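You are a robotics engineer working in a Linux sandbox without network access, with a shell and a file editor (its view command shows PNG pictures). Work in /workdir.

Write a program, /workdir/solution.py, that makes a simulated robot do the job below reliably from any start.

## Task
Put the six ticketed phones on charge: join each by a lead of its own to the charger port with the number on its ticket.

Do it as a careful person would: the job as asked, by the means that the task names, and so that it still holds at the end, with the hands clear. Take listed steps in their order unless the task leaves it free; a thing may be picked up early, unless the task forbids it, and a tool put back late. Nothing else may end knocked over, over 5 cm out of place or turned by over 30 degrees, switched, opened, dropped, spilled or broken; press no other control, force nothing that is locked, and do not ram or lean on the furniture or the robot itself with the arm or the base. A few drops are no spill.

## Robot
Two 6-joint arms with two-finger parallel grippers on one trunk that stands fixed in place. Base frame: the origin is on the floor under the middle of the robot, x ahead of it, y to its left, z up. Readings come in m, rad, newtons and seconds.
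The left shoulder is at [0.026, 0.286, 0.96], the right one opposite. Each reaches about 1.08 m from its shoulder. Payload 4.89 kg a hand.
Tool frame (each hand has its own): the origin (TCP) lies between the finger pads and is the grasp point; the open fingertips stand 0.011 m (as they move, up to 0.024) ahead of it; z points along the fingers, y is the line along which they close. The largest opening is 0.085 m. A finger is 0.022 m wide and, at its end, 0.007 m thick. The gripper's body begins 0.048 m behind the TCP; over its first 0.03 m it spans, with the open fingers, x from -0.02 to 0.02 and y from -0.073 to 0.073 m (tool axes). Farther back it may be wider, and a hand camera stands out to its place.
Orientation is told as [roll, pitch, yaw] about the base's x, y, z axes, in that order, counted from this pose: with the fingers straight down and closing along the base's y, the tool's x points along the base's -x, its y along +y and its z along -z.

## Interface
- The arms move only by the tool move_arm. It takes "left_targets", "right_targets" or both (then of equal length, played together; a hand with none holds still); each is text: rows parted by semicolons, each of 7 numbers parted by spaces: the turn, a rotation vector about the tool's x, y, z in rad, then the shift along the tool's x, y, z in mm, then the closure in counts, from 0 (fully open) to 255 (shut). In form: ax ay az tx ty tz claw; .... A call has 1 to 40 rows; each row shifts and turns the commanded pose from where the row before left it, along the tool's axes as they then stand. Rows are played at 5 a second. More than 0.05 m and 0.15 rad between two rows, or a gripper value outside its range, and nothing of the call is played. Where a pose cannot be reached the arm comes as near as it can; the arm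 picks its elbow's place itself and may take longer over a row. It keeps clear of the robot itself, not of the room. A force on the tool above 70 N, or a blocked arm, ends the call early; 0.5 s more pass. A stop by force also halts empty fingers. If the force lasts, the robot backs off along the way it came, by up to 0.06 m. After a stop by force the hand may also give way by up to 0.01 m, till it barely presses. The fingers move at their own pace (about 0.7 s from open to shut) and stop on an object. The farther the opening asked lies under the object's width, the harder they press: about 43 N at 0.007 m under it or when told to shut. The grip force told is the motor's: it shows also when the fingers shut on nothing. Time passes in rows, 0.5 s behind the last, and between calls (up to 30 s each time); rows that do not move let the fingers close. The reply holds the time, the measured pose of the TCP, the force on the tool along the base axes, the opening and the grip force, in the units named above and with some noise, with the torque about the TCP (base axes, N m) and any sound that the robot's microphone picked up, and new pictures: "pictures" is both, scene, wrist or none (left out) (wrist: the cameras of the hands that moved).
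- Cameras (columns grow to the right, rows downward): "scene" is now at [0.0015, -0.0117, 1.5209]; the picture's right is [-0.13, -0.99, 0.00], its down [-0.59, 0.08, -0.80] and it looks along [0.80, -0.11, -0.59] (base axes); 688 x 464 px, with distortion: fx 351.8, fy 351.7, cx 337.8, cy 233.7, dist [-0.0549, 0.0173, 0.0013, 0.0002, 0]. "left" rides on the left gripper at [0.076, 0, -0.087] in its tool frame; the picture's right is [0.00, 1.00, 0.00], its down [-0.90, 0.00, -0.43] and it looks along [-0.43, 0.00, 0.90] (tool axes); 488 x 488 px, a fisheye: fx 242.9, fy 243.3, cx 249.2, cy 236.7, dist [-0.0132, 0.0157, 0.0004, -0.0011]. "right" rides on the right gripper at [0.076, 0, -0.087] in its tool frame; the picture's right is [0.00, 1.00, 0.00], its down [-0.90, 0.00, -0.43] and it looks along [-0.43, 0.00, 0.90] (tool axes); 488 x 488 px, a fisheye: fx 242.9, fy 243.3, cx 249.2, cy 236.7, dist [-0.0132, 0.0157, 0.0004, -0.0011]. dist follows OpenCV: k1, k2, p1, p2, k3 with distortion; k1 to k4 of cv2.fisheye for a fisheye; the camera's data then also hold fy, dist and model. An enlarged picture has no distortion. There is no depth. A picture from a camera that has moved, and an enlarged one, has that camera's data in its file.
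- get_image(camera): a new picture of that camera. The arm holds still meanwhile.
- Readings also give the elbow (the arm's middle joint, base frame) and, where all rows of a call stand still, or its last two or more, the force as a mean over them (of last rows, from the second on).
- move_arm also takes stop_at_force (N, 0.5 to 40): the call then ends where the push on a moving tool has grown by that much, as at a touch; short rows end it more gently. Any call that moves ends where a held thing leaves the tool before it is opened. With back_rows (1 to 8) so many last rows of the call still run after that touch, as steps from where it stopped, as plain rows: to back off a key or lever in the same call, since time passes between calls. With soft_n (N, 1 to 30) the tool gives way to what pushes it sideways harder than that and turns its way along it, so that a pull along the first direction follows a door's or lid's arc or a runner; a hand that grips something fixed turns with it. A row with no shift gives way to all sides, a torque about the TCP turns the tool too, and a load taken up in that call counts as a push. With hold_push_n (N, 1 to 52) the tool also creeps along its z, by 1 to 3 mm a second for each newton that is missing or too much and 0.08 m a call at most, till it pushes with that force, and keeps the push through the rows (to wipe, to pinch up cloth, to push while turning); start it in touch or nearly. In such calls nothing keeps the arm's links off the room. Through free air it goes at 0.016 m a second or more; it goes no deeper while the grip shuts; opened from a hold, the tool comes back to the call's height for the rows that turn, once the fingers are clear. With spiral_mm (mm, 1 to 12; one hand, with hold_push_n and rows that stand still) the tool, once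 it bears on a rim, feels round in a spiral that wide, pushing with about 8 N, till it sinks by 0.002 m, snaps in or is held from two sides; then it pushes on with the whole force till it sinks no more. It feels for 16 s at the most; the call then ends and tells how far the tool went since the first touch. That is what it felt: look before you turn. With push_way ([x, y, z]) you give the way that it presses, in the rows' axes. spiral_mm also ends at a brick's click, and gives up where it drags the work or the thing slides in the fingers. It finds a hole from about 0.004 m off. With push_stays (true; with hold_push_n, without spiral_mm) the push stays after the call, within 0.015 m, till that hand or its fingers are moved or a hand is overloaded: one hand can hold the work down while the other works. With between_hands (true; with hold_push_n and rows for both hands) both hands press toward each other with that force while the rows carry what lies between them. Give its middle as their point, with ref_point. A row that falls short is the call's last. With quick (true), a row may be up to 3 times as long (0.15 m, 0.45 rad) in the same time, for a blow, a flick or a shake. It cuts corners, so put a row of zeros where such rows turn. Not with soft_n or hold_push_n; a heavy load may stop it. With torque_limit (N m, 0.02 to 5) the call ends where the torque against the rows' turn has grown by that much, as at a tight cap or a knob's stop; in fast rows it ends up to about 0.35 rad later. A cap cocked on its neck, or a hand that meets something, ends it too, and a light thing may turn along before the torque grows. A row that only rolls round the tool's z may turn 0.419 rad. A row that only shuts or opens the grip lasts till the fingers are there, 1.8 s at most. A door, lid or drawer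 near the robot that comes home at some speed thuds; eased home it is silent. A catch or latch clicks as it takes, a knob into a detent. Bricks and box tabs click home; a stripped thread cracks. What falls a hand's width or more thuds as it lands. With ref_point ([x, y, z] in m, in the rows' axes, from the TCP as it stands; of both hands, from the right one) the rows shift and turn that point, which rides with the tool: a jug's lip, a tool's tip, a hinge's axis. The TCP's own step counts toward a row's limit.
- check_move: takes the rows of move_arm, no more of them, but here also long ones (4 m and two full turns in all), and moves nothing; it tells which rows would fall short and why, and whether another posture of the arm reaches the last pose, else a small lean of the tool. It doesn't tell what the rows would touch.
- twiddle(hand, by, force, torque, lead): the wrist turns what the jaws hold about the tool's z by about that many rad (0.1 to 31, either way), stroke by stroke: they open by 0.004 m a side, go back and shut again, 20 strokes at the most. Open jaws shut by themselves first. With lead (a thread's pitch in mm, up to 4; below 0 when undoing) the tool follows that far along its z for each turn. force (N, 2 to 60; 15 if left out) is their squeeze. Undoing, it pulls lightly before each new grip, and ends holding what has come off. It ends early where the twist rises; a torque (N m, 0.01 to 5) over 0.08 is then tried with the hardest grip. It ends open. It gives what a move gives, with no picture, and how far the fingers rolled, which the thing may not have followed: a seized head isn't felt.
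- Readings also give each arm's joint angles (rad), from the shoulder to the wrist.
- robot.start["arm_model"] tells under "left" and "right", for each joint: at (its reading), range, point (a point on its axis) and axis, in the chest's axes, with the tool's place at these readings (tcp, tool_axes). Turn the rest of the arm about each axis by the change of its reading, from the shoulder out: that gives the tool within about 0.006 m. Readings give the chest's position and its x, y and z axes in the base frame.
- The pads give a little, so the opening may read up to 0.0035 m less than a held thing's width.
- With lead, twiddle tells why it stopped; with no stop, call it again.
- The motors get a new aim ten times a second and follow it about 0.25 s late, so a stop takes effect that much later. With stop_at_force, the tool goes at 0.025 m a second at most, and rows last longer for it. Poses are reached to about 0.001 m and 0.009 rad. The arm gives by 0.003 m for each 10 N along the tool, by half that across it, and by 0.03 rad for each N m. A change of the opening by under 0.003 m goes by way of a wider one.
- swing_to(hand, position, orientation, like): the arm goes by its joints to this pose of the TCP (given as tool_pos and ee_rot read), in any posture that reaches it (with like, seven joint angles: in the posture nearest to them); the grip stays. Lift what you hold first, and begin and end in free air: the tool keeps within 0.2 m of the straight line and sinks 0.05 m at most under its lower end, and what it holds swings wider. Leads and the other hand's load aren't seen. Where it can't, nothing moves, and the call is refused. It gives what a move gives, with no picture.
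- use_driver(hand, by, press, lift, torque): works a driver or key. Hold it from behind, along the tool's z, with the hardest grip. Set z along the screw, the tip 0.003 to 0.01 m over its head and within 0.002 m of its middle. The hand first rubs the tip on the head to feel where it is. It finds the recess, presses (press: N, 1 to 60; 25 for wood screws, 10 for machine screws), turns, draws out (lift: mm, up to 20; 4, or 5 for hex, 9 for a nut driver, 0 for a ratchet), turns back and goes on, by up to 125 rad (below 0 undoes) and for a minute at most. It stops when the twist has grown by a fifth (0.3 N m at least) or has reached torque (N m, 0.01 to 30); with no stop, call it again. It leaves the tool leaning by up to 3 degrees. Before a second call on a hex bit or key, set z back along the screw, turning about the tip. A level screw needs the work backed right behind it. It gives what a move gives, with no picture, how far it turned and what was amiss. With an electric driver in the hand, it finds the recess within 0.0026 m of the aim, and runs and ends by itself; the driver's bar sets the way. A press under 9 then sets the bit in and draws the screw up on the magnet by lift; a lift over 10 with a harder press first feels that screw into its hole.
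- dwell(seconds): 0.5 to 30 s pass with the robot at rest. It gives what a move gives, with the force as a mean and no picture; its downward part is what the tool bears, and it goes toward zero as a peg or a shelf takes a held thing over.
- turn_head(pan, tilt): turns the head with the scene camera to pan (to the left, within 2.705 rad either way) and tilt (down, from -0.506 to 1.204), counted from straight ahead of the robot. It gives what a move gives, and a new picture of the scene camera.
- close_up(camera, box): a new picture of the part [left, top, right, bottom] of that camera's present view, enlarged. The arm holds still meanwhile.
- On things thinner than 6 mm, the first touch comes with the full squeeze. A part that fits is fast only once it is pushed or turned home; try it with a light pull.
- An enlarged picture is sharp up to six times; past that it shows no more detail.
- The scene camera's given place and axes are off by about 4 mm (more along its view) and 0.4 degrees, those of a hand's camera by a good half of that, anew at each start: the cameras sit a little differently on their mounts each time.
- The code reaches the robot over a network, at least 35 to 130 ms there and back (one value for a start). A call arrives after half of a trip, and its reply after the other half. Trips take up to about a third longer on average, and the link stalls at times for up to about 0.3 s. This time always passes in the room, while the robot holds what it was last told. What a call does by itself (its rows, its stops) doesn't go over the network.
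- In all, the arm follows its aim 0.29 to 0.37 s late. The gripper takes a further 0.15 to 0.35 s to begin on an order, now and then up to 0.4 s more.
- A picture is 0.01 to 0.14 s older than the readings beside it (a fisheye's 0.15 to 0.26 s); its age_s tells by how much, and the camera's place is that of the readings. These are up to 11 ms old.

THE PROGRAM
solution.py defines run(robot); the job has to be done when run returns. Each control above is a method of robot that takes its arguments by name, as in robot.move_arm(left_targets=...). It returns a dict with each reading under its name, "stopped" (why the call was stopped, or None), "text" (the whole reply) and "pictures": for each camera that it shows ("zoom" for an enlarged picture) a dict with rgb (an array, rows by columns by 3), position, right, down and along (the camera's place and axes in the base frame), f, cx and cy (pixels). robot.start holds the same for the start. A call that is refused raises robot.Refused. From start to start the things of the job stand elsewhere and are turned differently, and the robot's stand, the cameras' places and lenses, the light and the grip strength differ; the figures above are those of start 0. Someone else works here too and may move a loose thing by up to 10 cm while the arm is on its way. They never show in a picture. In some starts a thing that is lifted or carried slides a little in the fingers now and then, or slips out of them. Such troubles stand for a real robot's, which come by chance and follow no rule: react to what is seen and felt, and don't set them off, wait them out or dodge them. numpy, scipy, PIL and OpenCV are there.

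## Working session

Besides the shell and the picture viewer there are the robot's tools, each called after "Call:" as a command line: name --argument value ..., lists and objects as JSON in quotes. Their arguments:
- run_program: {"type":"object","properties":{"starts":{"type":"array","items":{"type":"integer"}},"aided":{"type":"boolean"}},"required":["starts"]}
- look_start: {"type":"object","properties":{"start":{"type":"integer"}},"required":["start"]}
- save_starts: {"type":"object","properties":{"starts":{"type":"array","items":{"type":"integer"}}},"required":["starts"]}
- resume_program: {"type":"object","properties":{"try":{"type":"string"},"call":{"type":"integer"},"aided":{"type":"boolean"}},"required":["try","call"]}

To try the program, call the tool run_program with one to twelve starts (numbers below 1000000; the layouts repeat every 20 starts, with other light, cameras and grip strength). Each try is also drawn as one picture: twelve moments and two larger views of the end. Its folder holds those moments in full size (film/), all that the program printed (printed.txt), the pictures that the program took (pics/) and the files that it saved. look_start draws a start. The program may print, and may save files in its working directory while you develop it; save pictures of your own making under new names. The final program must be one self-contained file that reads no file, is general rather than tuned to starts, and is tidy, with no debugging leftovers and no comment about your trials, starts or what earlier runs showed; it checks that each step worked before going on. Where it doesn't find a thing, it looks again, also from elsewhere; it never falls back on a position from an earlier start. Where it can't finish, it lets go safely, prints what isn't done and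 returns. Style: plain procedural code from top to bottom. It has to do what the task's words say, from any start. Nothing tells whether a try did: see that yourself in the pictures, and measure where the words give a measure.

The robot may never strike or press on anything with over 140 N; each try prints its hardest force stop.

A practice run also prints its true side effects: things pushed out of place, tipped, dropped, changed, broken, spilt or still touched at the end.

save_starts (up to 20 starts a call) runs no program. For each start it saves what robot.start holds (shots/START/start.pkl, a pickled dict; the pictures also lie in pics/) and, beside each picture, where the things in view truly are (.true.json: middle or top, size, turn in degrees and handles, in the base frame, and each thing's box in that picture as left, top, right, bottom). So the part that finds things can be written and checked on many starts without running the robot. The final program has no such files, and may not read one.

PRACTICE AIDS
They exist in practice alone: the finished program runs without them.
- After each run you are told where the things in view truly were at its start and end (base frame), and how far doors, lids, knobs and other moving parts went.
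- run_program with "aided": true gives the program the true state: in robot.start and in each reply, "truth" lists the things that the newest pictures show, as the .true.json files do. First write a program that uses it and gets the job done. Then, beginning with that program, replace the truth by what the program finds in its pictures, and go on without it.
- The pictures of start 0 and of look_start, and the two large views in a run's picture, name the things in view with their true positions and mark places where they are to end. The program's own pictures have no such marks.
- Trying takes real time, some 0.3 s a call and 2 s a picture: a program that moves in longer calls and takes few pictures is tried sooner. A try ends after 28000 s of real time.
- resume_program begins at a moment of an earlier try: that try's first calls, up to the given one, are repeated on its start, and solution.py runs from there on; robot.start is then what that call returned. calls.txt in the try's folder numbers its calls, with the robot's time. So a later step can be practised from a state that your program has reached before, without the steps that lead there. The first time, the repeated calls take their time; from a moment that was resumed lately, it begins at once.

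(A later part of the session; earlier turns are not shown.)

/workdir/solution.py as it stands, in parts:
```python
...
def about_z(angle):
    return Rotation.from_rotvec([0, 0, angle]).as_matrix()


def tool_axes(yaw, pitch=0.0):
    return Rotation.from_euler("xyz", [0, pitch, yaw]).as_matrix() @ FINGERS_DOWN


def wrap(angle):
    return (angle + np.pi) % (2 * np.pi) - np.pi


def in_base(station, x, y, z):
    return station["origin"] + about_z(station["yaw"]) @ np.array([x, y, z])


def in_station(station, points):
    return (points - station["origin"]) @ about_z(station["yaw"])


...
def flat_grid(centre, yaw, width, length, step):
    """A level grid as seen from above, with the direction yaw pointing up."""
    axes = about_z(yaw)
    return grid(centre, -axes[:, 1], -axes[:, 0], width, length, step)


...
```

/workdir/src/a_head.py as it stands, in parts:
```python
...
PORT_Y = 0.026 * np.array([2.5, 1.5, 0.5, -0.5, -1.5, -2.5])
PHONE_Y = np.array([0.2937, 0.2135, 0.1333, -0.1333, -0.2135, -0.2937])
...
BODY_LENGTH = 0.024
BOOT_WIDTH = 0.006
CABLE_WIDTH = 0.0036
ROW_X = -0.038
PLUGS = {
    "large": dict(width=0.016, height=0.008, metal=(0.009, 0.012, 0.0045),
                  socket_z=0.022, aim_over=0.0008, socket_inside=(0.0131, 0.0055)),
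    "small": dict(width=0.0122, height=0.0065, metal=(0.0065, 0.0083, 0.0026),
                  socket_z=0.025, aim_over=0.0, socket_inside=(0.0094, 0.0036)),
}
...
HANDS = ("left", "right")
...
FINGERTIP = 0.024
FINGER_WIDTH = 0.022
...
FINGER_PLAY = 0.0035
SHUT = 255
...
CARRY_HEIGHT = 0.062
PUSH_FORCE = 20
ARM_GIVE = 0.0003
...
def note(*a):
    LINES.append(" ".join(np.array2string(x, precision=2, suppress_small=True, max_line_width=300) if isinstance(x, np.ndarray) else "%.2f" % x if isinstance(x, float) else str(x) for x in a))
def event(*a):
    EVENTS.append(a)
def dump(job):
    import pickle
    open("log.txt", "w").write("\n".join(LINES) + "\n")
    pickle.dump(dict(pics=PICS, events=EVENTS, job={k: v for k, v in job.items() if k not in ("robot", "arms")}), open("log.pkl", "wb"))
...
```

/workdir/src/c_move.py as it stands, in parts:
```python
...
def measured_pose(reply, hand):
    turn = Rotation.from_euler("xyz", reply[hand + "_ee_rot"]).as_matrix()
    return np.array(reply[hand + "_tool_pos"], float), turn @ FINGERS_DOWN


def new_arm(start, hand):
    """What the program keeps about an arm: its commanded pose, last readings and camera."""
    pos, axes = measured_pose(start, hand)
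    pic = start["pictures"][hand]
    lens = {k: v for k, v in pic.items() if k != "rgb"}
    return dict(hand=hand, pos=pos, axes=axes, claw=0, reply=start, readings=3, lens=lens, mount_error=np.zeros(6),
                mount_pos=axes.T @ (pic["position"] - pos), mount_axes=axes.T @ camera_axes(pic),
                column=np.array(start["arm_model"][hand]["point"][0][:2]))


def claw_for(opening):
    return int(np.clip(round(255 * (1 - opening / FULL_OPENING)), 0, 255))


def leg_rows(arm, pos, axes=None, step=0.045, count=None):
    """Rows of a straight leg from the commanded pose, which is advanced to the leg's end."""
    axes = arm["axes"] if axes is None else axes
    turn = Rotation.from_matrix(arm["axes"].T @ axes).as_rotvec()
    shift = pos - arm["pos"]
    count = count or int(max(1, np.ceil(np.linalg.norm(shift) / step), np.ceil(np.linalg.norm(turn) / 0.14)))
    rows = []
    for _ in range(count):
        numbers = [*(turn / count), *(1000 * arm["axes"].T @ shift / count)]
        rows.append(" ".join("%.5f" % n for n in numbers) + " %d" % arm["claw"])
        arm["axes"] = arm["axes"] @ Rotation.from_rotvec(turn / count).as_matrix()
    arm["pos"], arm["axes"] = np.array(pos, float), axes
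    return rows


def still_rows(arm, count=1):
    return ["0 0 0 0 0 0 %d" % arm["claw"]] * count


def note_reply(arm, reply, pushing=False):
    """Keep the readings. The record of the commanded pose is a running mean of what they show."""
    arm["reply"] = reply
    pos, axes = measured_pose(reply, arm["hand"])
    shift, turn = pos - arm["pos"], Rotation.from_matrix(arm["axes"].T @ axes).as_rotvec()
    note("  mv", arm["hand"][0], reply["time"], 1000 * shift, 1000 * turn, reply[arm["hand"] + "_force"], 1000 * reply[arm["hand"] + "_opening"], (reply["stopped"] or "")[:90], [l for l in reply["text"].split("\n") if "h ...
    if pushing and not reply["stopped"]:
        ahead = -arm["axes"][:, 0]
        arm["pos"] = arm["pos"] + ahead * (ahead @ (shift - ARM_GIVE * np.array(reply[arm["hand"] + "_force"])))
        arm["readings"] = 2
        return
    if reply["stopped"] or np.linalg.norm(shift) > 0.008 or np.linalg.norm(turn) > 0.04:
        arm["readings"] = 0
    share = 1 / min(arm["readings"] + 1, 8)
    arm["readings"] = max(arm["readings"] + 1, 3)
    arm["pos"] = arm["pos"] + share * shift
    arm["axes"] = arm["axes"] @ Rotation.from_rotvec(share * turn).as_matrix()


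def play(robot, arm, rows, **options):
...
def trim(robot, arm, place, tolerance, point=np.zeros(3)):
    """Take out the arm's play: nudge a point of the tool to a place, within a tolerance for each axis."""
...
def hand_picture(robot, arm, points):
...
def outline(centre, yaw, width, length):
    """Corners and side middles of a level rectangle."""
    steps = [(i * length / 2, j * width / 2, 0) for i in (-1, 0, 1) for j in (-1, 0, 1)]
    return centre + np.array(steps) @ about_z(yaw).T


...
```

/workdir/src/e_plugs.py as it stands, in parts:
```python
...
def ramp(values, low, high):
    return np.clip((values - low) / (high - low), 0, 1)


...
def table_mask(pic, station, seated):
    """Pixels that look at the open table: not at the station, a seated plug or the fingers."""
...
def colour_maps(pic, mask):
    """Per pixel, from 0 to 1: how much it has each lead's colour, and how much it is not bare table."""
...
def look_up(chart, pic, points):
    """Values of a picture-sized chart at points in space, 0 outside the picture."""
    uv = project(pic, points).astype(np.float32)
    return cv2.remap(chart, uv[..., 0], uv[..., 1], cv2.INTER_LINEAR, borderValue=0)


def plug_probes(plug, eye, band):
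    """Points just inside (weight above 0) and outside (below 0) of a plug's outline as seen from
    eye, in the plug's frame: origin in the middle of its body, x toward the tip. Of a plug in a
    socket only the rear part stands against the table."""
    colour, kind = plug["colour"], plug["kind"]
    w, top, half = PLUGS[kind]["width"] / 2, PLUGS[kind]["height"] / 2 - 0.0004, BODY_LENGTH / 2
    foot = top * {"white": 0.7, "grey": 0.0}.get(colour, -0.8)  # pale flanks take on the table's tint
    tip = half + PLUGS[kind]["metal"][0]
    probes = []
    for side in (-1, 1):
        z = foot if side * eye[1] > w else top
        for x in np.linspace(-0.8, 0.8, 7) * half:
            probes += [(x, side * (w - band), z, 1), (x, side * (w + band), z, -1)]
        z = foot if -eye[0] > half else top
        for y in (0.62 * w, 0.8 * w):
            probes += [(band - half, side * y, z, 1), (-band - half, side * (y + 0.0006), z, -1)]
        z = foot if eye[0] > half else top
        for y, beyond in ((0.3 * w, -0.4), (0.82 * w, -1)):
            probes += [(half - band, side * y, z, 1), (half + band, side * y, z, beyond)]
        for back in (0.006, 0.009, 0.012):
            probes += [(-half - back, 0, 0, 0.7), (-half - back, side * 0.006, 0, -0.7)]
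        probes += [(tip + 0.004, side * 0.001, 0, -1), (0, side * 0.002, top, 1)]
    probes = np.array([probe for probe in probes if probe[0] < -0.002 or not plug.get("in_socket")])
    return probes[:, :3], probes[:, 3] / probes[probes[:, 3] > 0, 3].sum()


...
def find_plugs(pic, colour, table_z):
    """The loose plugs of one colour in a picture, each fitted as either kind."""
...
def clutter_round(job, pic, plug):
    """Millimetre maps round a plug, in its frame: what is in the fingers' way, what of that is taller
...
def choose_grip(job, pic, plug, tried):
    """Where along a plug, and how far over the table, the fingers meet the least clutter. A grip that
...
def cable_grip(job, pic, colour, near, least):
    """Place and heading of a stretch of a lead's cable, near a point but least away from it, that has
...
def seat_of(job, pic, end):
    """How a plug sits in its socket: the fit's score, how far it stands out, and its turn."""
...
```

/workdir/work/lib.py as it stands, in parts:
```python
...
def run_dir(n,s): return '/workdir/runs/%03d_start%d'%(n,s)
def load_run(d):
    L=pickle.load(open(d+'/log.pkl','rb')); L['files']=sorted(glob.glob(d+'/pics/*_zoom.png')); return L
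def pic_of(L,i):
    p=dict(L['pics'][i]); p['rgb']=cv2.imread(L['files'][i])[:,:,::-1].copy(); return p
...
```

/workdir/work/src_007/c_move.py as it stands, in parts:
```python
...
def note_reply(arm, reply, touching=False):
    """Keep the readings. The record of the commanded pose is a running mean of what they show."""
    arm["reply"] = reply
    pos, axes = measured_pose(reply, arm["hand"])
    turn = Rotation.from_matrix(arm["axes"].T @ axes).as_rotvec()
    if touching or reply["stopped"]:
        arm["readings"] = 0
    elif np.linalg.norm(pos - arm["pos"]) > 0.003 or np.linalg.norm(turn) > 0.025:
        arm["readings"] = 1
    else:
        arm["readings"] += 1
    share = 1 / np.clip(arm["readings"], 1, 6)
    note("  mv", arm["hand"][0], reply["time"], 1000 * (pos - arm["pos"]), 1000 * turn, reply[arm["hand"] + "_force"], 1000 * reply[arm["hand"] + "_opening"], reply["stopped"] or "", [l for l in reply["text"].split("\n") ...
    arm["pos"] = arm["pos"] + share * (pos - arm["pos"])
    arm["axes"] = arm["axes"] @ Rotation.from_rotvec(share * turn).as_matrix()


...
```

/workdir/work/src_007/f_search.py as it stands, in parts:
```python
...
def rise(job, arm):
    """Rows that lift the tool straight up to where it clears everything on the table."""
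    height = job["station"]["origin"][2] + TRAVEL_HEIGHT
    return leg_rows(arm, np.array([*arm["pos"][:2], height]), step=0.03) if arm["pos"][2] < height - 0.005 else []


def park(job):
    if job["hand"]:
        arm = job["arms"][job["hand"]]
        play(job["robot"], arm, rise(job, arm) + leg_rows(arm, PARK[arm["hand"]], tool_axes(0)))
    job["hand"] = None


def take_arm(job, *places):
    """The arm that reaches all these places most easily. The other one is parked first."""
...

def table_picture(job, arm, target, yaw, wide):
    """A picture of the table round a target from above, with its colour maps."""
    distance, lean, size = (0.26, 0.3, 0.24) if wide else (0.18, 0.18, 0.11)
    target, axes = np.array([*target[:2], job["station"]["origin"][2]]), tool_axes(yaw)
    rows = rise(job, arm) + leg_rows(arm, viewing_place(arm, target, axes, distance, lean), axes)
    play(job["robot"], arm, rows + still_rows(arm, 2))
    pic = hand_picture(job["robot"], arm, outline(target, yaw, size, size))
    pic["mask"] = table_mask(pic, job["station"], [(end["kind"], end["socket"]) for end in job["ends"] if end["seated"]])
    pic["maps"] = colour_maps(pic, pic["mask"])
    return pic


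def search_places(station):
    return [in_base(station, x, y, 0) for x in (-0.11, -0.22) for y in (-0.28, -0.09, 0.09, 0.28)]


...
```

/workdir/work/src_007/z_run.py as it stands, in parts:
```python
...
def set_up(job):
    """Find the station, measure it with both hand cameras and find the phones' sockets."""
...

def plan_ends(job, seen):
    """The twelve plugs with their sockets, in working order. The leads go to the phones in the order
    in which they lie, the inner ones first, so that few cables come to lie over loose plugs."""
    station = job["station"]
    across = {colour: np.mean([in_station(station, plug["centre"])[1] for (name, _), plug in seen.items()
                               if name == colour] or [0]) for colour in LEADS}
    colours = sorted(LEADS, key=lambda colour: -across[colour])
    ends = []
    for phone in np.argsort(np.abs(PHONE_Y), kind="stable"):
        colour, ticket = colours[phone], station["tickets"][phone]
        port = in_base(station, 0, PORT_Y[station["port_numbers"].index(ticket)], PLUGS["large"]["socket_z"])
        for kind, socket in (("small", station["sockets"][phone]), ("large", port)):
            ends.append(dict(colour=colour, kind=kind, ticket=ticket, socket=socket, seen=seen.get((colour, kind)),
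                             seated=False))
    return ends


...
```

```bash
cd /workdir && python3 - <<'E'
s=open('src/c_move.py').read()
old=s[s.index('    if pushing and not reply'):s.index('    share = 1 / min(')]
new='''    way = -arm["axes"][:, 0] if pushing else arm["way"]
    if (pushing or reply["stopped"]) and np.linalg.norm(np.cross(way, shift)) < 0.005 and np.linalg.norm(turn) < 0.04:
        force = np.array(reply[arm["hand"] + "_force"]) * (pushing and not reply["stopped"])
        arm["pos"] = arm["pos"] + way * (way @ (shift - ARM_GIVE * force))
        arm["readings"] = 3
        return
    if reply["stopped"] or np.linalg.norm(shift) > 0.008 or np.linalg.norm(turn) > 0.04:
        arm["readings"] = 0
'''
s=s.replace(old,new)
s=s.replace('''    arm["readings"] = max(arm["readings"] + 1, 3)
''','''    arm["readings"] += 1
''')
s=s.replace('''    """Keep the readings. The record of the commanded pose is a running mean of what they show."""''','''    """Keep the readings. The record of the commanded pose is a running mean of what they show;
    after a push or a stop, it is set along the way that the tool went."""''')
s=s.replace('''    arm["pos"], arm["axes"] = np.array(pos, float), axes
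''','''    arm["pos"], arm["axes"], arm["way"] = np.array(pos, float), axes, shift / (np.linalg.norm(shift) + 1e-9)
''')
s=s.replace('''claw=0, reply=start, readings=3, lens=lens, mount_error=np.zeros(6),
                mount_pos''','''way=np.zeros(3), claw=0, reply=start, readings=3,
                lens=lens, mount_error=np.zeros(6), mount_pos''')
open('src/c_move.py','w').write(s)
s=open('src/e_plugs.py').read()
s=s.replace('''    foot = top * {"white": 0.7, "grey": 0.0}.get(colour, -0.8)  # pale flanks take on the table's tint
''','''    pale = {"white": 1.5, "grey": 0.8}.get(colour, 0)  # pale flanks take on the table's tint
    foot = top * (max(pale - 0.7 * plug.get("in_socket", 0), 0) - 0.8)
''')
open('src/e_plugs.py','w').write(s)

s=open('src/f_search.py').read()
s=s[:s.index('def search_places')]
s+='''def note_plugs(job, pic, colours):
    """Update where the loose plugs of these colours lie and how they can be gripped. Gives those seen."""
    def near(end, plug, distance):
        return end["seen"] is not None and np.linalg.norm(end["seen"]["centre"] - plug["centre"]) < distance

    seen = []
    for colour in colours:
        ends = [end for end in job["ends"] if end["colour"] == colour and not end["seated"]]
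        found = find_plugs(pic, colour, job["station"]["origin"][2]) if ends else []
        gains = np.zeros((len(ends), len(found) + 2))
        for i, end in enumerate(ends):
            for j, fits in enumerate(found):
                plug = fits[end["kind"]]
                gains[i, j] = plug["score"] - 0.7 + 0.25 * near(end, plug, 0.025)
                if len(ends) == 1:
                    gains[i, j] += 0.1
                else:
                    partner = ends[1 - i]
                    gains[i, j] += plug["score"] - fits[partner["kind"]]["score"] - 0.3 * near(partner, plug, 0.012)
        for i, j in zip(*linear_sum_assignment(-gains)):
            if gains[i, j] > 0:
                plug = found[j][ends[i]["kind"]]
                ends[i]["seen"] = dict(plug, grip=choose_grip(job, pic, plug, ends[i]["tried"]))
                seen.append((colour, plug["kind"]))
                event("seen", pic["index"], colour, plug["kind"], ends[i]["seen"], gains[i, j])  #DBG
    return seen


def search_places(station):
    return [in_base(station, x, y, 0) for x in (-0.1, -0.2) for y in (-0.28, -0.09, 0.09, 0.28)]


def survey(job):
    """Look over the table for the loose plugs."""
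    for number, place in enumerate(search_places(job["station"])):
        if number < 4 or not all(end["seen"] for end in job["ends"]):
            note_plugs(job, table_picture(job, take_arm(job, place), place, job["station"]["yaw"], True), LEADS)


def hand_yaw(job, yaw):
    """The tool's yaw for a plug with this heading: the same, or the opposite if it points back."""
    turn = wrap(yaw - job["station"]["yaw"])
    return job["station"]["yaw"] + (turn if abs(turn) < 2.0 else wrap(turn + np.pi))


def look_closely(job, end, goal):
    """Hover over a plug until it lies square under the camera. Gives the arm, or None if it is not there."""
    for _ in range(3):
        guess = end["seen"]
        arm = take_arm(job, guess["centre"] + 0.03 * about_z(guess["yaw"])[:, 0], goal)
        arm["claw"] = claw_for(PLUGS[end["kind"]]["width"] + 2 * FINGER_PLAY)
        pic = table_picture(job, arm, guess["centre"], hand_yaw(job, guess["yaw"]), False)
        if (end["colour"], end["kind"]) not in note_plugs(job, pic, [end["colour"]]):
            return None
        plug = end["seen"]
        if np.linalg.norm(plug["centre"] - guess["centre"]) < 0.014 and abs(wrap(plug["yaw"] - guess["yaw"])) < 0.6:
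            break
    return arm


def locate(job, end, goal):
    """Look for a plug where it was last seen, then round that place, then all over the table.
    Gives the arm that hovers over it, or None."""
    arm = look_closely(job, end, goal) if end["seen"] else None
    last = end["seen"]["centre"] if end["seen"] else end["row"]
    for place in [last] + sorted(search_places(job["station"]), key=lambda place: np.linalg.norm(place - last)):
        if arm:
            break
        note("search", end["colour"], end["kind"])  #DBG
        pic = table_picture(job, take_arm(job, place, goal), place, job["station"]["yaw"], True)
        if (end["colour"], end["kind"]) in note_plugs(job, pic, LEADS):
            arm = look_closely(job, end, goal)
    return arm
'''
s=s.replace('''    pic["maps"] = colour_maps(pic, pic["mask"])
''','''    pic["maps"] = colour_maps(pic, pic["mask"])
    event("wide" if wide else "close", pic["index"], [(e["kind"], e["socket"]) for e in job["ends"] if e["seated"]])  #DBG
''')
open('src/f_search.py','w').write(s)
E
cat > src/g_grip.py <<'E'


# ================================================================ gripping and moving things
def opening_of(arm):
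    return arm["reply"][arm["hand"] + "_opening"]


def holds(arm):
    return opening_of(arm) > 0.0018 and arm["claw"] == SHUT


def let_go(job, arm, opening):
    arm["claw"] = claw_for(opening)
    play(job["robot"], arm, still_rows(arm))
    play(job["robot"], arm, rise(job, arm) or still_rows(arm))


def pinch(job, arm, tips, yaw, width, leeway):
    """Lower the fingertips to a point, astride a thing this wide, and shut them. They may stop up to
    leeway too high. True if they then hold something; if not, the hand is left free and up."""
    robot, place = job["robot"], tips + [0, 0, FINGERTIP]
    arm["claw"] = claw_for(width + 2 * FINGER_PLAY)
    above = np.array([*place[:2], max(place[2] + 0.016, job["station"]["origin"][2] + CARRY_HEIGHT)])
    play(robot, arm, leg_rows(arm, above, tool_axes(yaw)))
    if not arm["reply"]["stopped"]:
        play(robot, arm, leg_rows(arm, place + [0, 0, 0.011], step=0.008), stop_at_force=3)
        trim(robot, arm, place + [0, 0, 0.011], [0.0025, 0.0013, 0.002])
    if not arm["reply"]["stopped"]:
        play(robot, arm, leg_rows(arm, place, count=4), stop_at_force=3)
        trim(robot, arm, place, [0.004, 0.004, 0.0009])
    short = measured_pose(arm["reply"], arm["hand"])[0] - place
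    note("pinch", 1000 * short)  #DBG
    if np.linalg.norm(short[:2]) < 0.006 and short[2] < leeway:
        arm["claw"] = SHUT
        play(robot, arm, still_rows(arm))
        note("opening", 1000 * opening_of(arm), arm["reply"][arm["hand"] + "_grip_force"])  #DBG
        if holds(arm):
            return True
    let_go(job, arm, width + 2 * FINGER_PLAY)
    return False


def grasp(job, arm, plug):
    """Take a loose plug by its chosen grip. Gives how it is held, or None."""
    grip, shape = plug["grip"], PLUGS[plug["kind"]]
    tips = plug["centre"] + grip["shift"] * about_z(plug["yaw"])[:, 0]
    tips[2] = job["station"]["origin"][2] + grip["lift"]
    yaw = hand_yaw(job, plug["yaw"])
    if not pinch(job, arm, tips, yaw, grip["width"], shape["height"] - grip["lift"] - 0.0008):
        return None
    pos, axes = measured_pose(arm["reply"], arm["hand"])
    deep = pos[2] - FINGERTIP - tips[2] < 0.002
    return dict(middle=axes.T @ (plug["centre"] - pos) * [1, 0, 1], backward=abs(wrap(yaw - plug["yaw"])) > 1,
                true=grip["true"] and deep and -0.002 < opening_of(arm) - shape["width"] < 0.0012)


def carry(job, arm, place, axes):
    """Take the held plug over the cables to above a place; true if it is still held there."""
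    height = job["station"]["origin"][2] + CARRY_HEIGHT
    rows = leg_rows(arm, np.array([*arm["pos"][:2], height]), step=0.015)
    rows += leg_rows(arm, np.array([*place[:2], height]), axes, step=0.025)
    play(job["robot"], arm, rows)
    return holds(arm) and not arm["reply"]["stopped"]


def lay_down(job, arm, end, hold, spot):
    """Put the held plug on the table, pointing at the station, with its cable trailing behind it."""
    robot, yaw = job["robot"], job["station"]["yaw"]
    behind = -0.02 * about_z(yaw)[:, 0]
    if hold["backward"]:
        yaw += np.copysign(1.7, wrap(end["seen"]["yaw"] + np.pi - yaw))
    axes = tool_axes(yaw)
    place = np.array([*spot[:2], end["seen"]["centre"][2]]) - axes @ hold["middle"]
    if holds(arm) and carry(job, arm, place + behind, axes):
        play(robot, arm, leg_rows(arm, place + [0, 0, 0.012], step=0.012))
    if holds(arm) and not arm["reply"]["stopped"]:
        play(robot, arm, leg_rows(arm, place, count=4), stop_at_force=3)
    centre = arm["pos"] + arm["axes"] @ hold["middle"]
    let_go(job, arm, max(opening_of(arm), BOOT_WIDTH) + 2 * FINGER_PLAY)
    end["seen"] = dict(end["seen"], centre=np.array([*centre[:2], end["seen"]["centre"][2]]), yaw=yaw + np.pi * hold["backward"])


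def move_cable(job, arm, point, yaw, shift, lift):
    """Pick a cable up at a point and put it down a little way off."""
    robot = job["robot"]
    tips = np.array([*point[:2], job["station"]["origin"][2]])
    if not pinch(job, arm, tips, yaw, CABLE_WIDTH, 0.0025):
        return
    start = arm["pos"]
    for offset in ([0, 0, lift], shift + [0, 0, lift], shift + [0, 0, 0.003]):
        play(robot, arm, leg_rows(arm, start + offset, step=0.008), stop_at_force=3)
    let_go(job, arm, CABLE_WIDTH + 2 * FINGER_PLAY)


def uncover(job, arm, end):
    """Move aside the cable that is most in the way at a plug; true if there was one to take."""
    plug, station = end["seen"], job["station"]
    pic = table_picture(job, arm, plug["centre"], station["yaw"], True)
    points = flat_grid(plug["centre"], plug["yaw"], 0.036, 0.034, 0.001)
    shares = {colour: look_up(pic["maps"][colour], pic, points) for colour in LEADS if colour != end["colour"]}
    colour = max(shares, key=lambda colour: shares[colour].sum())
    found = cable_grip(job, pic, colour, plug["centre"], 0.02) if shares[colour].sum() > 30 else None
    if found is None:
        return False
    point, yaw = found
    across = about_z(yaw)[:, 1]
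    side = (np.average(points.reshape(-1, 3), 0, shares[colour].ravel()) - plug["centre"]) @ across
    note("UNCOVER", end["colour"], end["kind"], colour, 1000 * in_station(station, point), float(yaw), 1000 * side)  #DBG
    move_cable(job, arm, point, yaw, np.copysign(0.04, side) * across, 0.025)
    note_plugs(job, table_picture(job, arm, plug["centre"], station["yaw"], True), LEADS)
    return True


def draw_out(job, end):
    """Lift a lead by its cable and move it a little, to bring a plug that hides or is wedged into view."""
    station = job["station"]
    last = end["seen"]["centre"] if end["seen"] else end["row"]
    middle = in_base(station, -0.11, in_station(station, last)[1], 0)
    arm = take_arm(job, middle, last)
    found = cable_grip(job, table_picture(job, arm, middle, station["yaw"], True), end["colour"], last, 0.035)
    if found:
        point, yaw = found
        note("DRAW", end["colour"], end["kind"], 1000 * in_station(station, point), float(yaw))  #DBG
        toward = -1 if in_station(station, point)[0] > -0.13 else 1
        move_cable(job, arm, point, yaw, toward * 0.04 * about_z(station["yaw"])[:, 0], 0.04)
E
cat > src/h_insert.py <<'E'


# ================================================================ lining the plugs up
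def crowding(job, end, spot):
    """How much the other plugs are in the way of a plug laid at a spot."""
    others = [other["socket"] - 0.02 * about_z(job["station"]["yaw"])[:, 0] if other["seated"] else other["seen"]["centre"]
              for other in job["ends"] if other is not end and (other["seated"] or other["seen"])]
    gaps = np.abs((np.reshape(others, (-1, 3)) - spot) @ about_z(job["station"]["yaw"]))
    return float(np.sum(ramp(gaps[:, 1], 0.034, 0.02) * ramp(gaps[:, 0], 0.055, 0.04)))


def row_spot(job, end):
    """A plug's place in the row, or the nearest one that has room."""
    left = about_z(job["station"]["yaw"])[:, 1]
    return min((end["row"] + shift * left for shift in np.arange(-14, 15) * 0.004),
               key=lambda spot: crowding(job, end, spot) + 8 * np.linalg.norm(spot - end["row"]))


def in_row(job, end):
    plug = end["seen"]
    return (plug is not None and np.linalg.norm((plug["centre"] - end["row"])[:2]) < 0.014
            and abs(wrap(plug["yaw"] - job["station"]["yaw"])) < 0.6)


def trouble(job, end, waiting):
    """How awkward it is to put this plug into the row now: by its grip, the room there, and the waiting
    plugs on which its cable would come to lie. Plugs that lie far back and near the hand go first."""
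    plug = end["seen"]
    if plug is None:
        return 200 + 30 * end["moves"]
    start = end["row"][:2]
    line = (plug["centre"] - 0.08 * about_z(plug["yaw"])[:, 0])[:2] - start
    harm = 0
    for other in waiting:
        if other is not end and other["seen"]:
            offset = other["seen"]["centre"][:2] - start
            harm += ramp(np.linalg.norm(offset - np.clip(offset @ line / (line @ line), 0, 1) * line), 0.035, 0.015)
    way = np.linalg.norm(job["arms"][job["hand"]]["pos"][:2] - plug["centre"][:2]) if job["hand"] else 0
    return (min(plug["grip"]["cost"], 60) + 80 * crowding(job, end, end["row"]) + 25 * harm + 30 * end["moves"]
            + 60 * in_station(job["station"], plug["centre"])[0] + 40 * way)


def take_up(job, arm, end):
    """Grip the plug under the hand, or move a cable off it first. Gives how it is held, or None."""
    plug = end["seen"]
    grip = plug["grip"]
    note("GRIP", end["colour"], end["kind"], arm["hand"], 1000 * in_station(job["station"], plug["centre"])[:2], float(plug["yaw"]), "s%.0f l%.0f t%d c%.0f cov%d" % (1000 * grip["shift"], 1000 * grip["lift"], grip["true"], grip["cost"], grip["covered"]))  #DBG
    if (grip["cost"] > 35 or grip["covered"]) and end["uncovered"] < 3:
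        end["uncovered"] += 1
        if uncover(job, arm, end):
            return None
    hold = grasp(job, arm, plug)
    end["tried"] = [] if hold else end["tried"] + [grip]
    if hold and not -0.015 < grip["shift"] < 0.003:
        draw = np.copysign(0.025, grip["shift"]) * about_z(plug["yaw"])[:, 0]
        play(job["robot"], arm, leg_rows(arm, arm["pos"] + draw + [0, 0, 0.005], step=0.006), stop_at_force=3)
    return hold


def line_up(job):
    """Lay all plugs in a row in front of the phones, where no cable can come to lie on them."""
    while True:
        waiting = [end for end in job["ends"] if not in_row(job, end) and end["moves"] < 5]
        if not waiting:
            return
        end = min(waiting, key=lambda end: trouble(job, end, waiting))
        note("PICK", end["colour"], end["kind"], [round(trouble(job, e, waiting)) for e in waiting])  #DBG
        expected = end["seen"]["grip"]["cost"] if end["seen"] else np.inf
        arm = locate(job, end, end["row"])
        if arm is None:
            end["moves"] += 3
            draw_out(job, end)
            continue
        if end["seen"]["grip"]["cost"] > expected + 15:
            end["moves"] += 0.2
            continue
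        end["moves"] += 1
        origin = end["seen"]["centre"]
        hold = take_up(job, arm, end)
        if hold:
            lay_down(job, arm, end, hold, row_spot(job, end))
            middle = in_station(job["station"], (origin + 2 * end["seen"]["centre"]) / 3)
            place = in_base(job["station"], -0.09, middle[1], 0)
            note_plugs(job, table_picture(job, arm, place, job["station"]["yaw"], True), LEADS)


# ================================================================ plugging in
def gap_to_home(job, arm, end, hold):
    """How far the held plug has still to go into its socket."""
    pos, axes = measured_pose(arm["reply"], arm["hand"])
    note("gap", 1000 * (about_z(job["station"]["yaw"]).T @ (end["socket"] - pos - axes @ hold["middle"]) - [BODY_LENGTH / 2, 0, 0]))  #DBG
    return about_z(job["station"]["yaw"])[:, 0] @ (end["socket"] - pos - axes @ hold["middle"]) - BODY_LENGTH / 2


def push(job, arm):
    """Push forward with a limited force until the tool goes no farther; true if something snapped in."""
    snapped = False
    for rows in (8, 4, 4, 4):
        before = measured_pose(arm["reply"], arm["hand"])[0]
        reply = play(job["robot"], arm, still_rows(arm, rows), hold_push_n=PUSH_FORCE, push_way=[-1, 0, 0])
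        snapped |= "snap" in reply["text"]
        if reply["stopped"] or not holds(arm) or np.linalg.norm(measured_pose(reply, arm["hand"])[0] - before) < 0.0008:
            break
    return snapped


def ease_off(job, arm, opening):
    """Take the push off a seated plug and leave it."""
    force = np.array(arm["reply"][arm["hand"] + "_force"])
    ahead = about_z(job["station"]["yaw"])[:, 0]
    play(job["robot"], arm, leg_rows(arm, arm["pos"] + 0.7 * ARM_GIVE * (force @ ahead) * ahead))
    let_go(job, arm, opening)


def insert(job, arm, end, hold):
    """Carry the held plug to its socket and push it home; true once it has snapped in."""
    robot, shape = job["robot"], PLUGS[end["kind"]]
    frame, axes = about_z(job["station"]["yaw"]), tool_axes(job["station"]["yaw"])
    tip = hold["middle"] - [BODY_LENGTH / 2 + shape["metal"][0], 0, 0]
    if not carry(job, arm, end["socket"] + frame @ [-0.008, 0, 0] - axes @ tip, axes):
        return False
#DBG{
    pos, ax = measured_pose(arm["reply"], arm["hand"])
    event("inhand", hand_picture(robot, arm, outline(pos + ax @ hold["middle"], job["station"]["yaw"], 0.04, 0.05))["index"], end["colour"], end["kind"], hold)
#DBG}
    for side, up in ((0, 0), (0, 0.0018), (0, -0.0018), (0, 0.0036)):
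        aim = end["socket"] + frame @ [-0.004, side, up + shape["aim_over"]]
        play(robot, arm, leg_rows(arm, aim - axes @ tip, axes, step=0.006), stop_at_force=4)
        trim(robot, arm, aim, [0.002, 0.0006, 0.0007], tip)
        if not holds(arm):
            return False
        gap_to_home(job, arm, end, hold)  #DBG
        snapped = push(job, arm)
        gap = gap_to_home(job, arm, end, hold)
        if snapped and holds(arm):
            return True
        back = arm["pos"] - frame[:, 0] * (shape["metal"][0] + 0.01 - gap)
        play(robot, arm, leg_rows(arm, back, step=0.005))
    return False


def plug_in(job, end):
    """Seat one end of a lead. A plug that is badly held or will not go in is laid down and gripped afresh."""
    for _ in range(6):
        arm = locate(job, end, end["socket"])
        if arm is None:
            draw_out(job, end)
            arm = locate(job, end, end["socket"])
        if arm is None:
            return
        hold = take_up(job, arm, end)
        if hold is None:
            continue
        if hold["true"] and insert(job, arm, end, hold):
            end["seated"] = True
            ease_off(job, arm, PLUGS[end["kind"]]["width"] + 0.004)
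            return
        lay_down(job, arm, end, hold, row_spot(job, end))


def check_seat(job, end):
    """Look at a plug in its socket. One that stands out is pressed home by its boot; one that is gone
    counts as loose again. True if it sits well."""
    station, shape = job["station"], PLUGS[end["kind"]]
    ahead = about_z(station["yaw"])[:, 0]
    for pressed in range(3):
        arm = take_arm(job, end["socket"] + 0.01 * ahead)
        pic = table_picture(job, arm, end["socket"] - 0.024 * ahead, station["yaw"], False, hide_seated=False)
        plug, offset, turn = seat_of(job, pic, end)
        note("SEAT", pic["index"], end["colour"], end["kind"], plug["score"], 1000 * offset[:2], float(np.degrees(turn)))  #DBG
        out = offset[0] - shape["flush"]
        if plug["score"] > 0.5 and out < 0.0013 + 0.0006 * pressed and abs(turn) < 0.07 + 0.03 * pressed:
            return True
        boot = plug["centre"] - (BODY_LENGTH + FINGER_WIDTH + 0.005) / 2 * about_z(plug["yaw"])[:, 0] - [0, 0, 0.003]
        if plug["score"] < 0.5 or pressed == 2 or not pinch(job, arm, boot, station["yaw"], BOOT_WIDTH, 0.003):
            break
        push(job, arm)
        ease_off(job, arm, BOOT_WIDTH + 2 * FINGER_PLAY)
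    end["seated"] = False
    end["seen"] = dict(end["seen"], centre=np.array([*(end["socket"] - 0.03 * ahead)[:2], end["seen"]["centre"][2]]), yaw=station["yaw"])
    return False
E
python3 - <<'E'
s=open('/workdir/src/f_search.py').read()
s=s.replace('def table_picture(job, arm, target, yaw, wide):','def table_picture(job, arm, target, yaw, wide, hide_seated=True):')
s=s.replace('''    pic["mask"] = table_mask(pic, job["station"], [(end["kind"], end["socket"]) for end in job["ends"] if end["seated"]])
''','''    seated = [(end["kind"], end["socket"]) for end in job["ends"] if end["seated"] and hide_seated]
    pic["mask"] = table_mask(pic, job["station"], seated)
''').replace('''pic["index"], [(e["kind"], e["socket"]) for e in job["ends"] if e["seated"]])  #DBG''','''pic["index"], seated)  #DBG''')
open('/workdir/src/f_search.py','w').write(s)
s=open('/workdir/src/a_head.py').read()
s=s.replace('aim_over=0.0008,','aim_over=0.0008, flush=0.0,').replace('aim_over=0.0,','aim_over=0.0, flush=-0.001,')
open('/workdir/src/a_head.py','w').write(s)
s=open('/workdir/src/z_run.py').read()
s=s[:s.index('def plan_ends')]+'''def assign_leads(job):
    """Give the leads to the phones in the order in which they lie, and sort the plugs so that the inner
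    leads come first: then no plug has to be fetched from under a lead that is already in."""
    station = job["station"]
    across = {colour: np.mean([in_station(station, end["seen"]["centre"])[1] for end in job["ends"]
                               if end["colour"] == colour and end["seen"]] or [0]) for colour in LEADS}
    colours = sorted(LEADS, key=lambda colour: -across[colour])
    for end in job["ends"]:
        phone = colours.index(end["colour"])
        y, end["ticket"] = PHONE_Y[phone], station["tickets"][phone]
        end["turn"] = (abs(y), -y, end["kind"] == "large")
        if end["kind"] == "small":
            end["socket"] = station["sockets"][phone]
        else:
            port = station["port_numbers"].index(end["ticket"])
            end["socket"] = in_base(station, 0, PORT_Y[port], PLUGS["large"]["socket_z"])
            y -= np.copysign(0.04, y)
        end["row"] = in_base(station, ROW_X, y, 0)
    job["ends"].sort(key=lambda end: end["turn"])


def charge_phones(job):
    if not set_up(job):
        return
    survey(job)
    assign_leads(job)
    line_up(job)
    note("LINED UP", job["arms"][job["hand"]]["reply"]["time"])  #DBG
    for _ in range(4):
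        for end in job["ends"]:
            if not end["seated"]:
                plug_in(job, end)
        seated = [end for end in job["ends"] if end["seated"]]
        for end in sorted(seated, key=lambda end: in_station(job["station"], end["socket"])[1]):
            check_seat(job, end)
        if all(end["seated"] for end in job["ends"]):
            return


def run(robot):
    ends = [dict(colour=colour, kind=kind, seen=None, seated=False, tried=[], moves=0, uncovered=0)
            for colour in LEADS for kind in PLUGS]
    job = dict(robot=robot, arms={hand: new_arm(robot.start, hand) for hand in HANDS}, hand=None, station=None, ends=ends)
    try:  #DBG
        charge_phones(job)
        park(job)
    finally:  #DBG
        dump(job)  #DBG
    for end in ends:
        if not end["seated"]:
            print("Not done: the %s plug of the %s lead is not in its socket." % (end["kind"], end["colour"]))
'''
open('/workdir/src/z_run.py','w').write(s)
E
work/build.sh; python3 work/t10.py | grep -E "white|grey"; cat > work/t11.py <<'E'
from lib import *
from solution import *
import time
ims=[]
for s,idx in ((6,(18,20,22,26,36,48,51,52,54,56,66,67,73,74,77)),(0,(18,51,53,70,74,78,81,83))):
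    L=load_run(run_dir(7,s)); st=L['job']['station']
    for e in L['events']:
        if e[0]=='look' and e[1] in idx:
            p=pic_of(L,e[1]); p['mask']=table_mask(p,st,e[5]); p['maps']=colour_maps(p,p['mask'])
            job=dict(station=st,ends=[dict(seated=True,socket=k[1]) for k in e[5]])
            for f in find_plugs(p,e[2],st['origin'][2]):
                q=f[e[3]]; g=choose_grip(job,p,q,[]); m=clutter_round(job,p,q)
                t=time.time(); 
                print(s,e[1],e[2],e[3],{k:round(v['score'],2) for k,v in f.items()},"s%.0f l%.0f t%d c%.0f top%d" % (1000 * g["shift"], 1000 * g["lift"], g["true"], g["cost"], m['on_top'].sum()))
E
python3 work/t11.py
```

```text
0 50 grey small 0.96 [-1.42 -0.1 ] 0.0
0 56 grey large 0.82 [0.23 0.24] 0.0
0 59 white small 0.96 [-1.   -0.67] 0.8
0 62 white large 0.99 [ 0.67 -0.2 ] -0.8
0 80 grey large 0.85 [0.65 0.5 ] 0.0
6 50 grey small 0.95 [-0.62  0.35] -1.5
6 65 white small 0.96 [-0.81 -0.5 ] 0.8
6 69 white large 0.97 [ 0.67 -0.19] 0.0
6 18 red small {'large': 0.57, 'small': 0.85} s17 l1 t0 c35 top50
6 20 red small {'large': 0.55, 'small': 0.83} s-29 l1 t0 c78 top44
6 22 red small {'large': 0.53, 'small': 0.8} s-19 l1 t0 c81 top67
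6 26 red large {'large': 0.96, 'small': 0.68} s-5 l1 t1 c0 top0
6 36 black small {'large': 0.58, 'small': 0.9} s-5 l1 t1 c0 top0
6 48 grey small {'large': 0.62, 'small': 0.95} s-5 l1 t1 c0 top0
6 51 grey large {'large': 0.64, 'small': 0.69} s-20 l1 t0 c56 top43
6 52 grey large {'large': 0.62, 'small': 0.65} s-3 l1 t1 c40 top21
6 52 grey large {'large': 0.33, 'small': 0.5} s17 l1 t0 c41 top76
6 52 grey large {'large': 0.34, 'small': 0.41} s-14 l1 t0 c16 top94
6 54 grey large {'large': 0.63, 'small': 0.69} s-19 l1 t0 c55 top41
6 56 grey large {'large': 0.64, 'small': 0.66} s-3 l1 t1 c46 top27
6 66 white large {'large': 0.89, 'small': 0.64} s-10 l1 t1 c6 top0
6 67 white large {'large': 0.91, 'small': 0.63} s-8 l1 t1 c6 top0
6 73 green large {'large': 0.73, 'small': 0.68} s-20 l1 t0 c22 top65
6 74 green large {'large': 0.62, 'small': 0.63} s-19 l1 t0 c24 top58
6 77 green large {'large': 0.73, 'small': 0.68} s-20 l1 t0 c22 top68
0 18 black small {'large': 0.59, 'small': 0.94} s-5 l1 t1 c0 top0
0 51 grey large {'large': 0.94, 'small': 0.61} s-29 l1 t0 c44 top0
0 53 grey large {'large': 0.94, 'small': 0.62} s-3 l1 t1 c12 top0
0 70 green small {'large': 0.63, 'small': 0.98} s-5 l1 t1 c0 top0
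0 74 green small {'large': 0.63, 'small': 0.98} s-5 l1 t1 c0 top0
0 78 green large {'large': 0.97, 'small': 0.67} s-5 l1 t1 c0 top0
0 78 green large {'large': 0.33, 'small': 0.43} s-25 l1 t0 c22 top3
0 81 black small {'large': 0.6, 'small': 0.8} s-25 l1 t0 c22 top0
0 83 black small {'large': 0.6, 'small': 0.95} s-10 l1 t1 c8 top0
```

```bash
cd /workdir && wc -l src/*.py solution.py && cat work/build.sh
```

```text
    75 src/a_head.py
    85 src/b_geom.py
   136 src/c_move.py
   213 src/d_station.py
   232 src/e_plugs.py
   116 src/f_search.py
   125 src/g_grip.py
   181 src/h_insert.py
    28 src/z_arm.py
    71 src/z_run.py
    30 src/z_survey.py
  1234 solution.py
  2526 total
#!/bin/bash
# usage: build.sh [last part] ; FINAL=1 strips #DBG lines
cd /workdir
cat src/[a-y]_*.py ${1:-src/z_run.py} > solution.py
if [ -n "$FINAL" ]; then python3 - <<'PY'
import re
s=open('/workdir/solution.py').read()
s=re.sub(r'(?s)#DBG\{.*?#DBG\}\n','',s)
s=''.join(l for l in s.splitlines(True) if not l.rstrip().endswith('#DBG'))
s=re.sub(r'\n{4,}','\n\n\n',s)
open('/workdir/solution.py','w').write(s)
PY
fi
python3 -m pyflakes solution.py 2>/dev/null || python3 -c "import ast;ast.parse(open('/workdir/solution.py').read())"
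```

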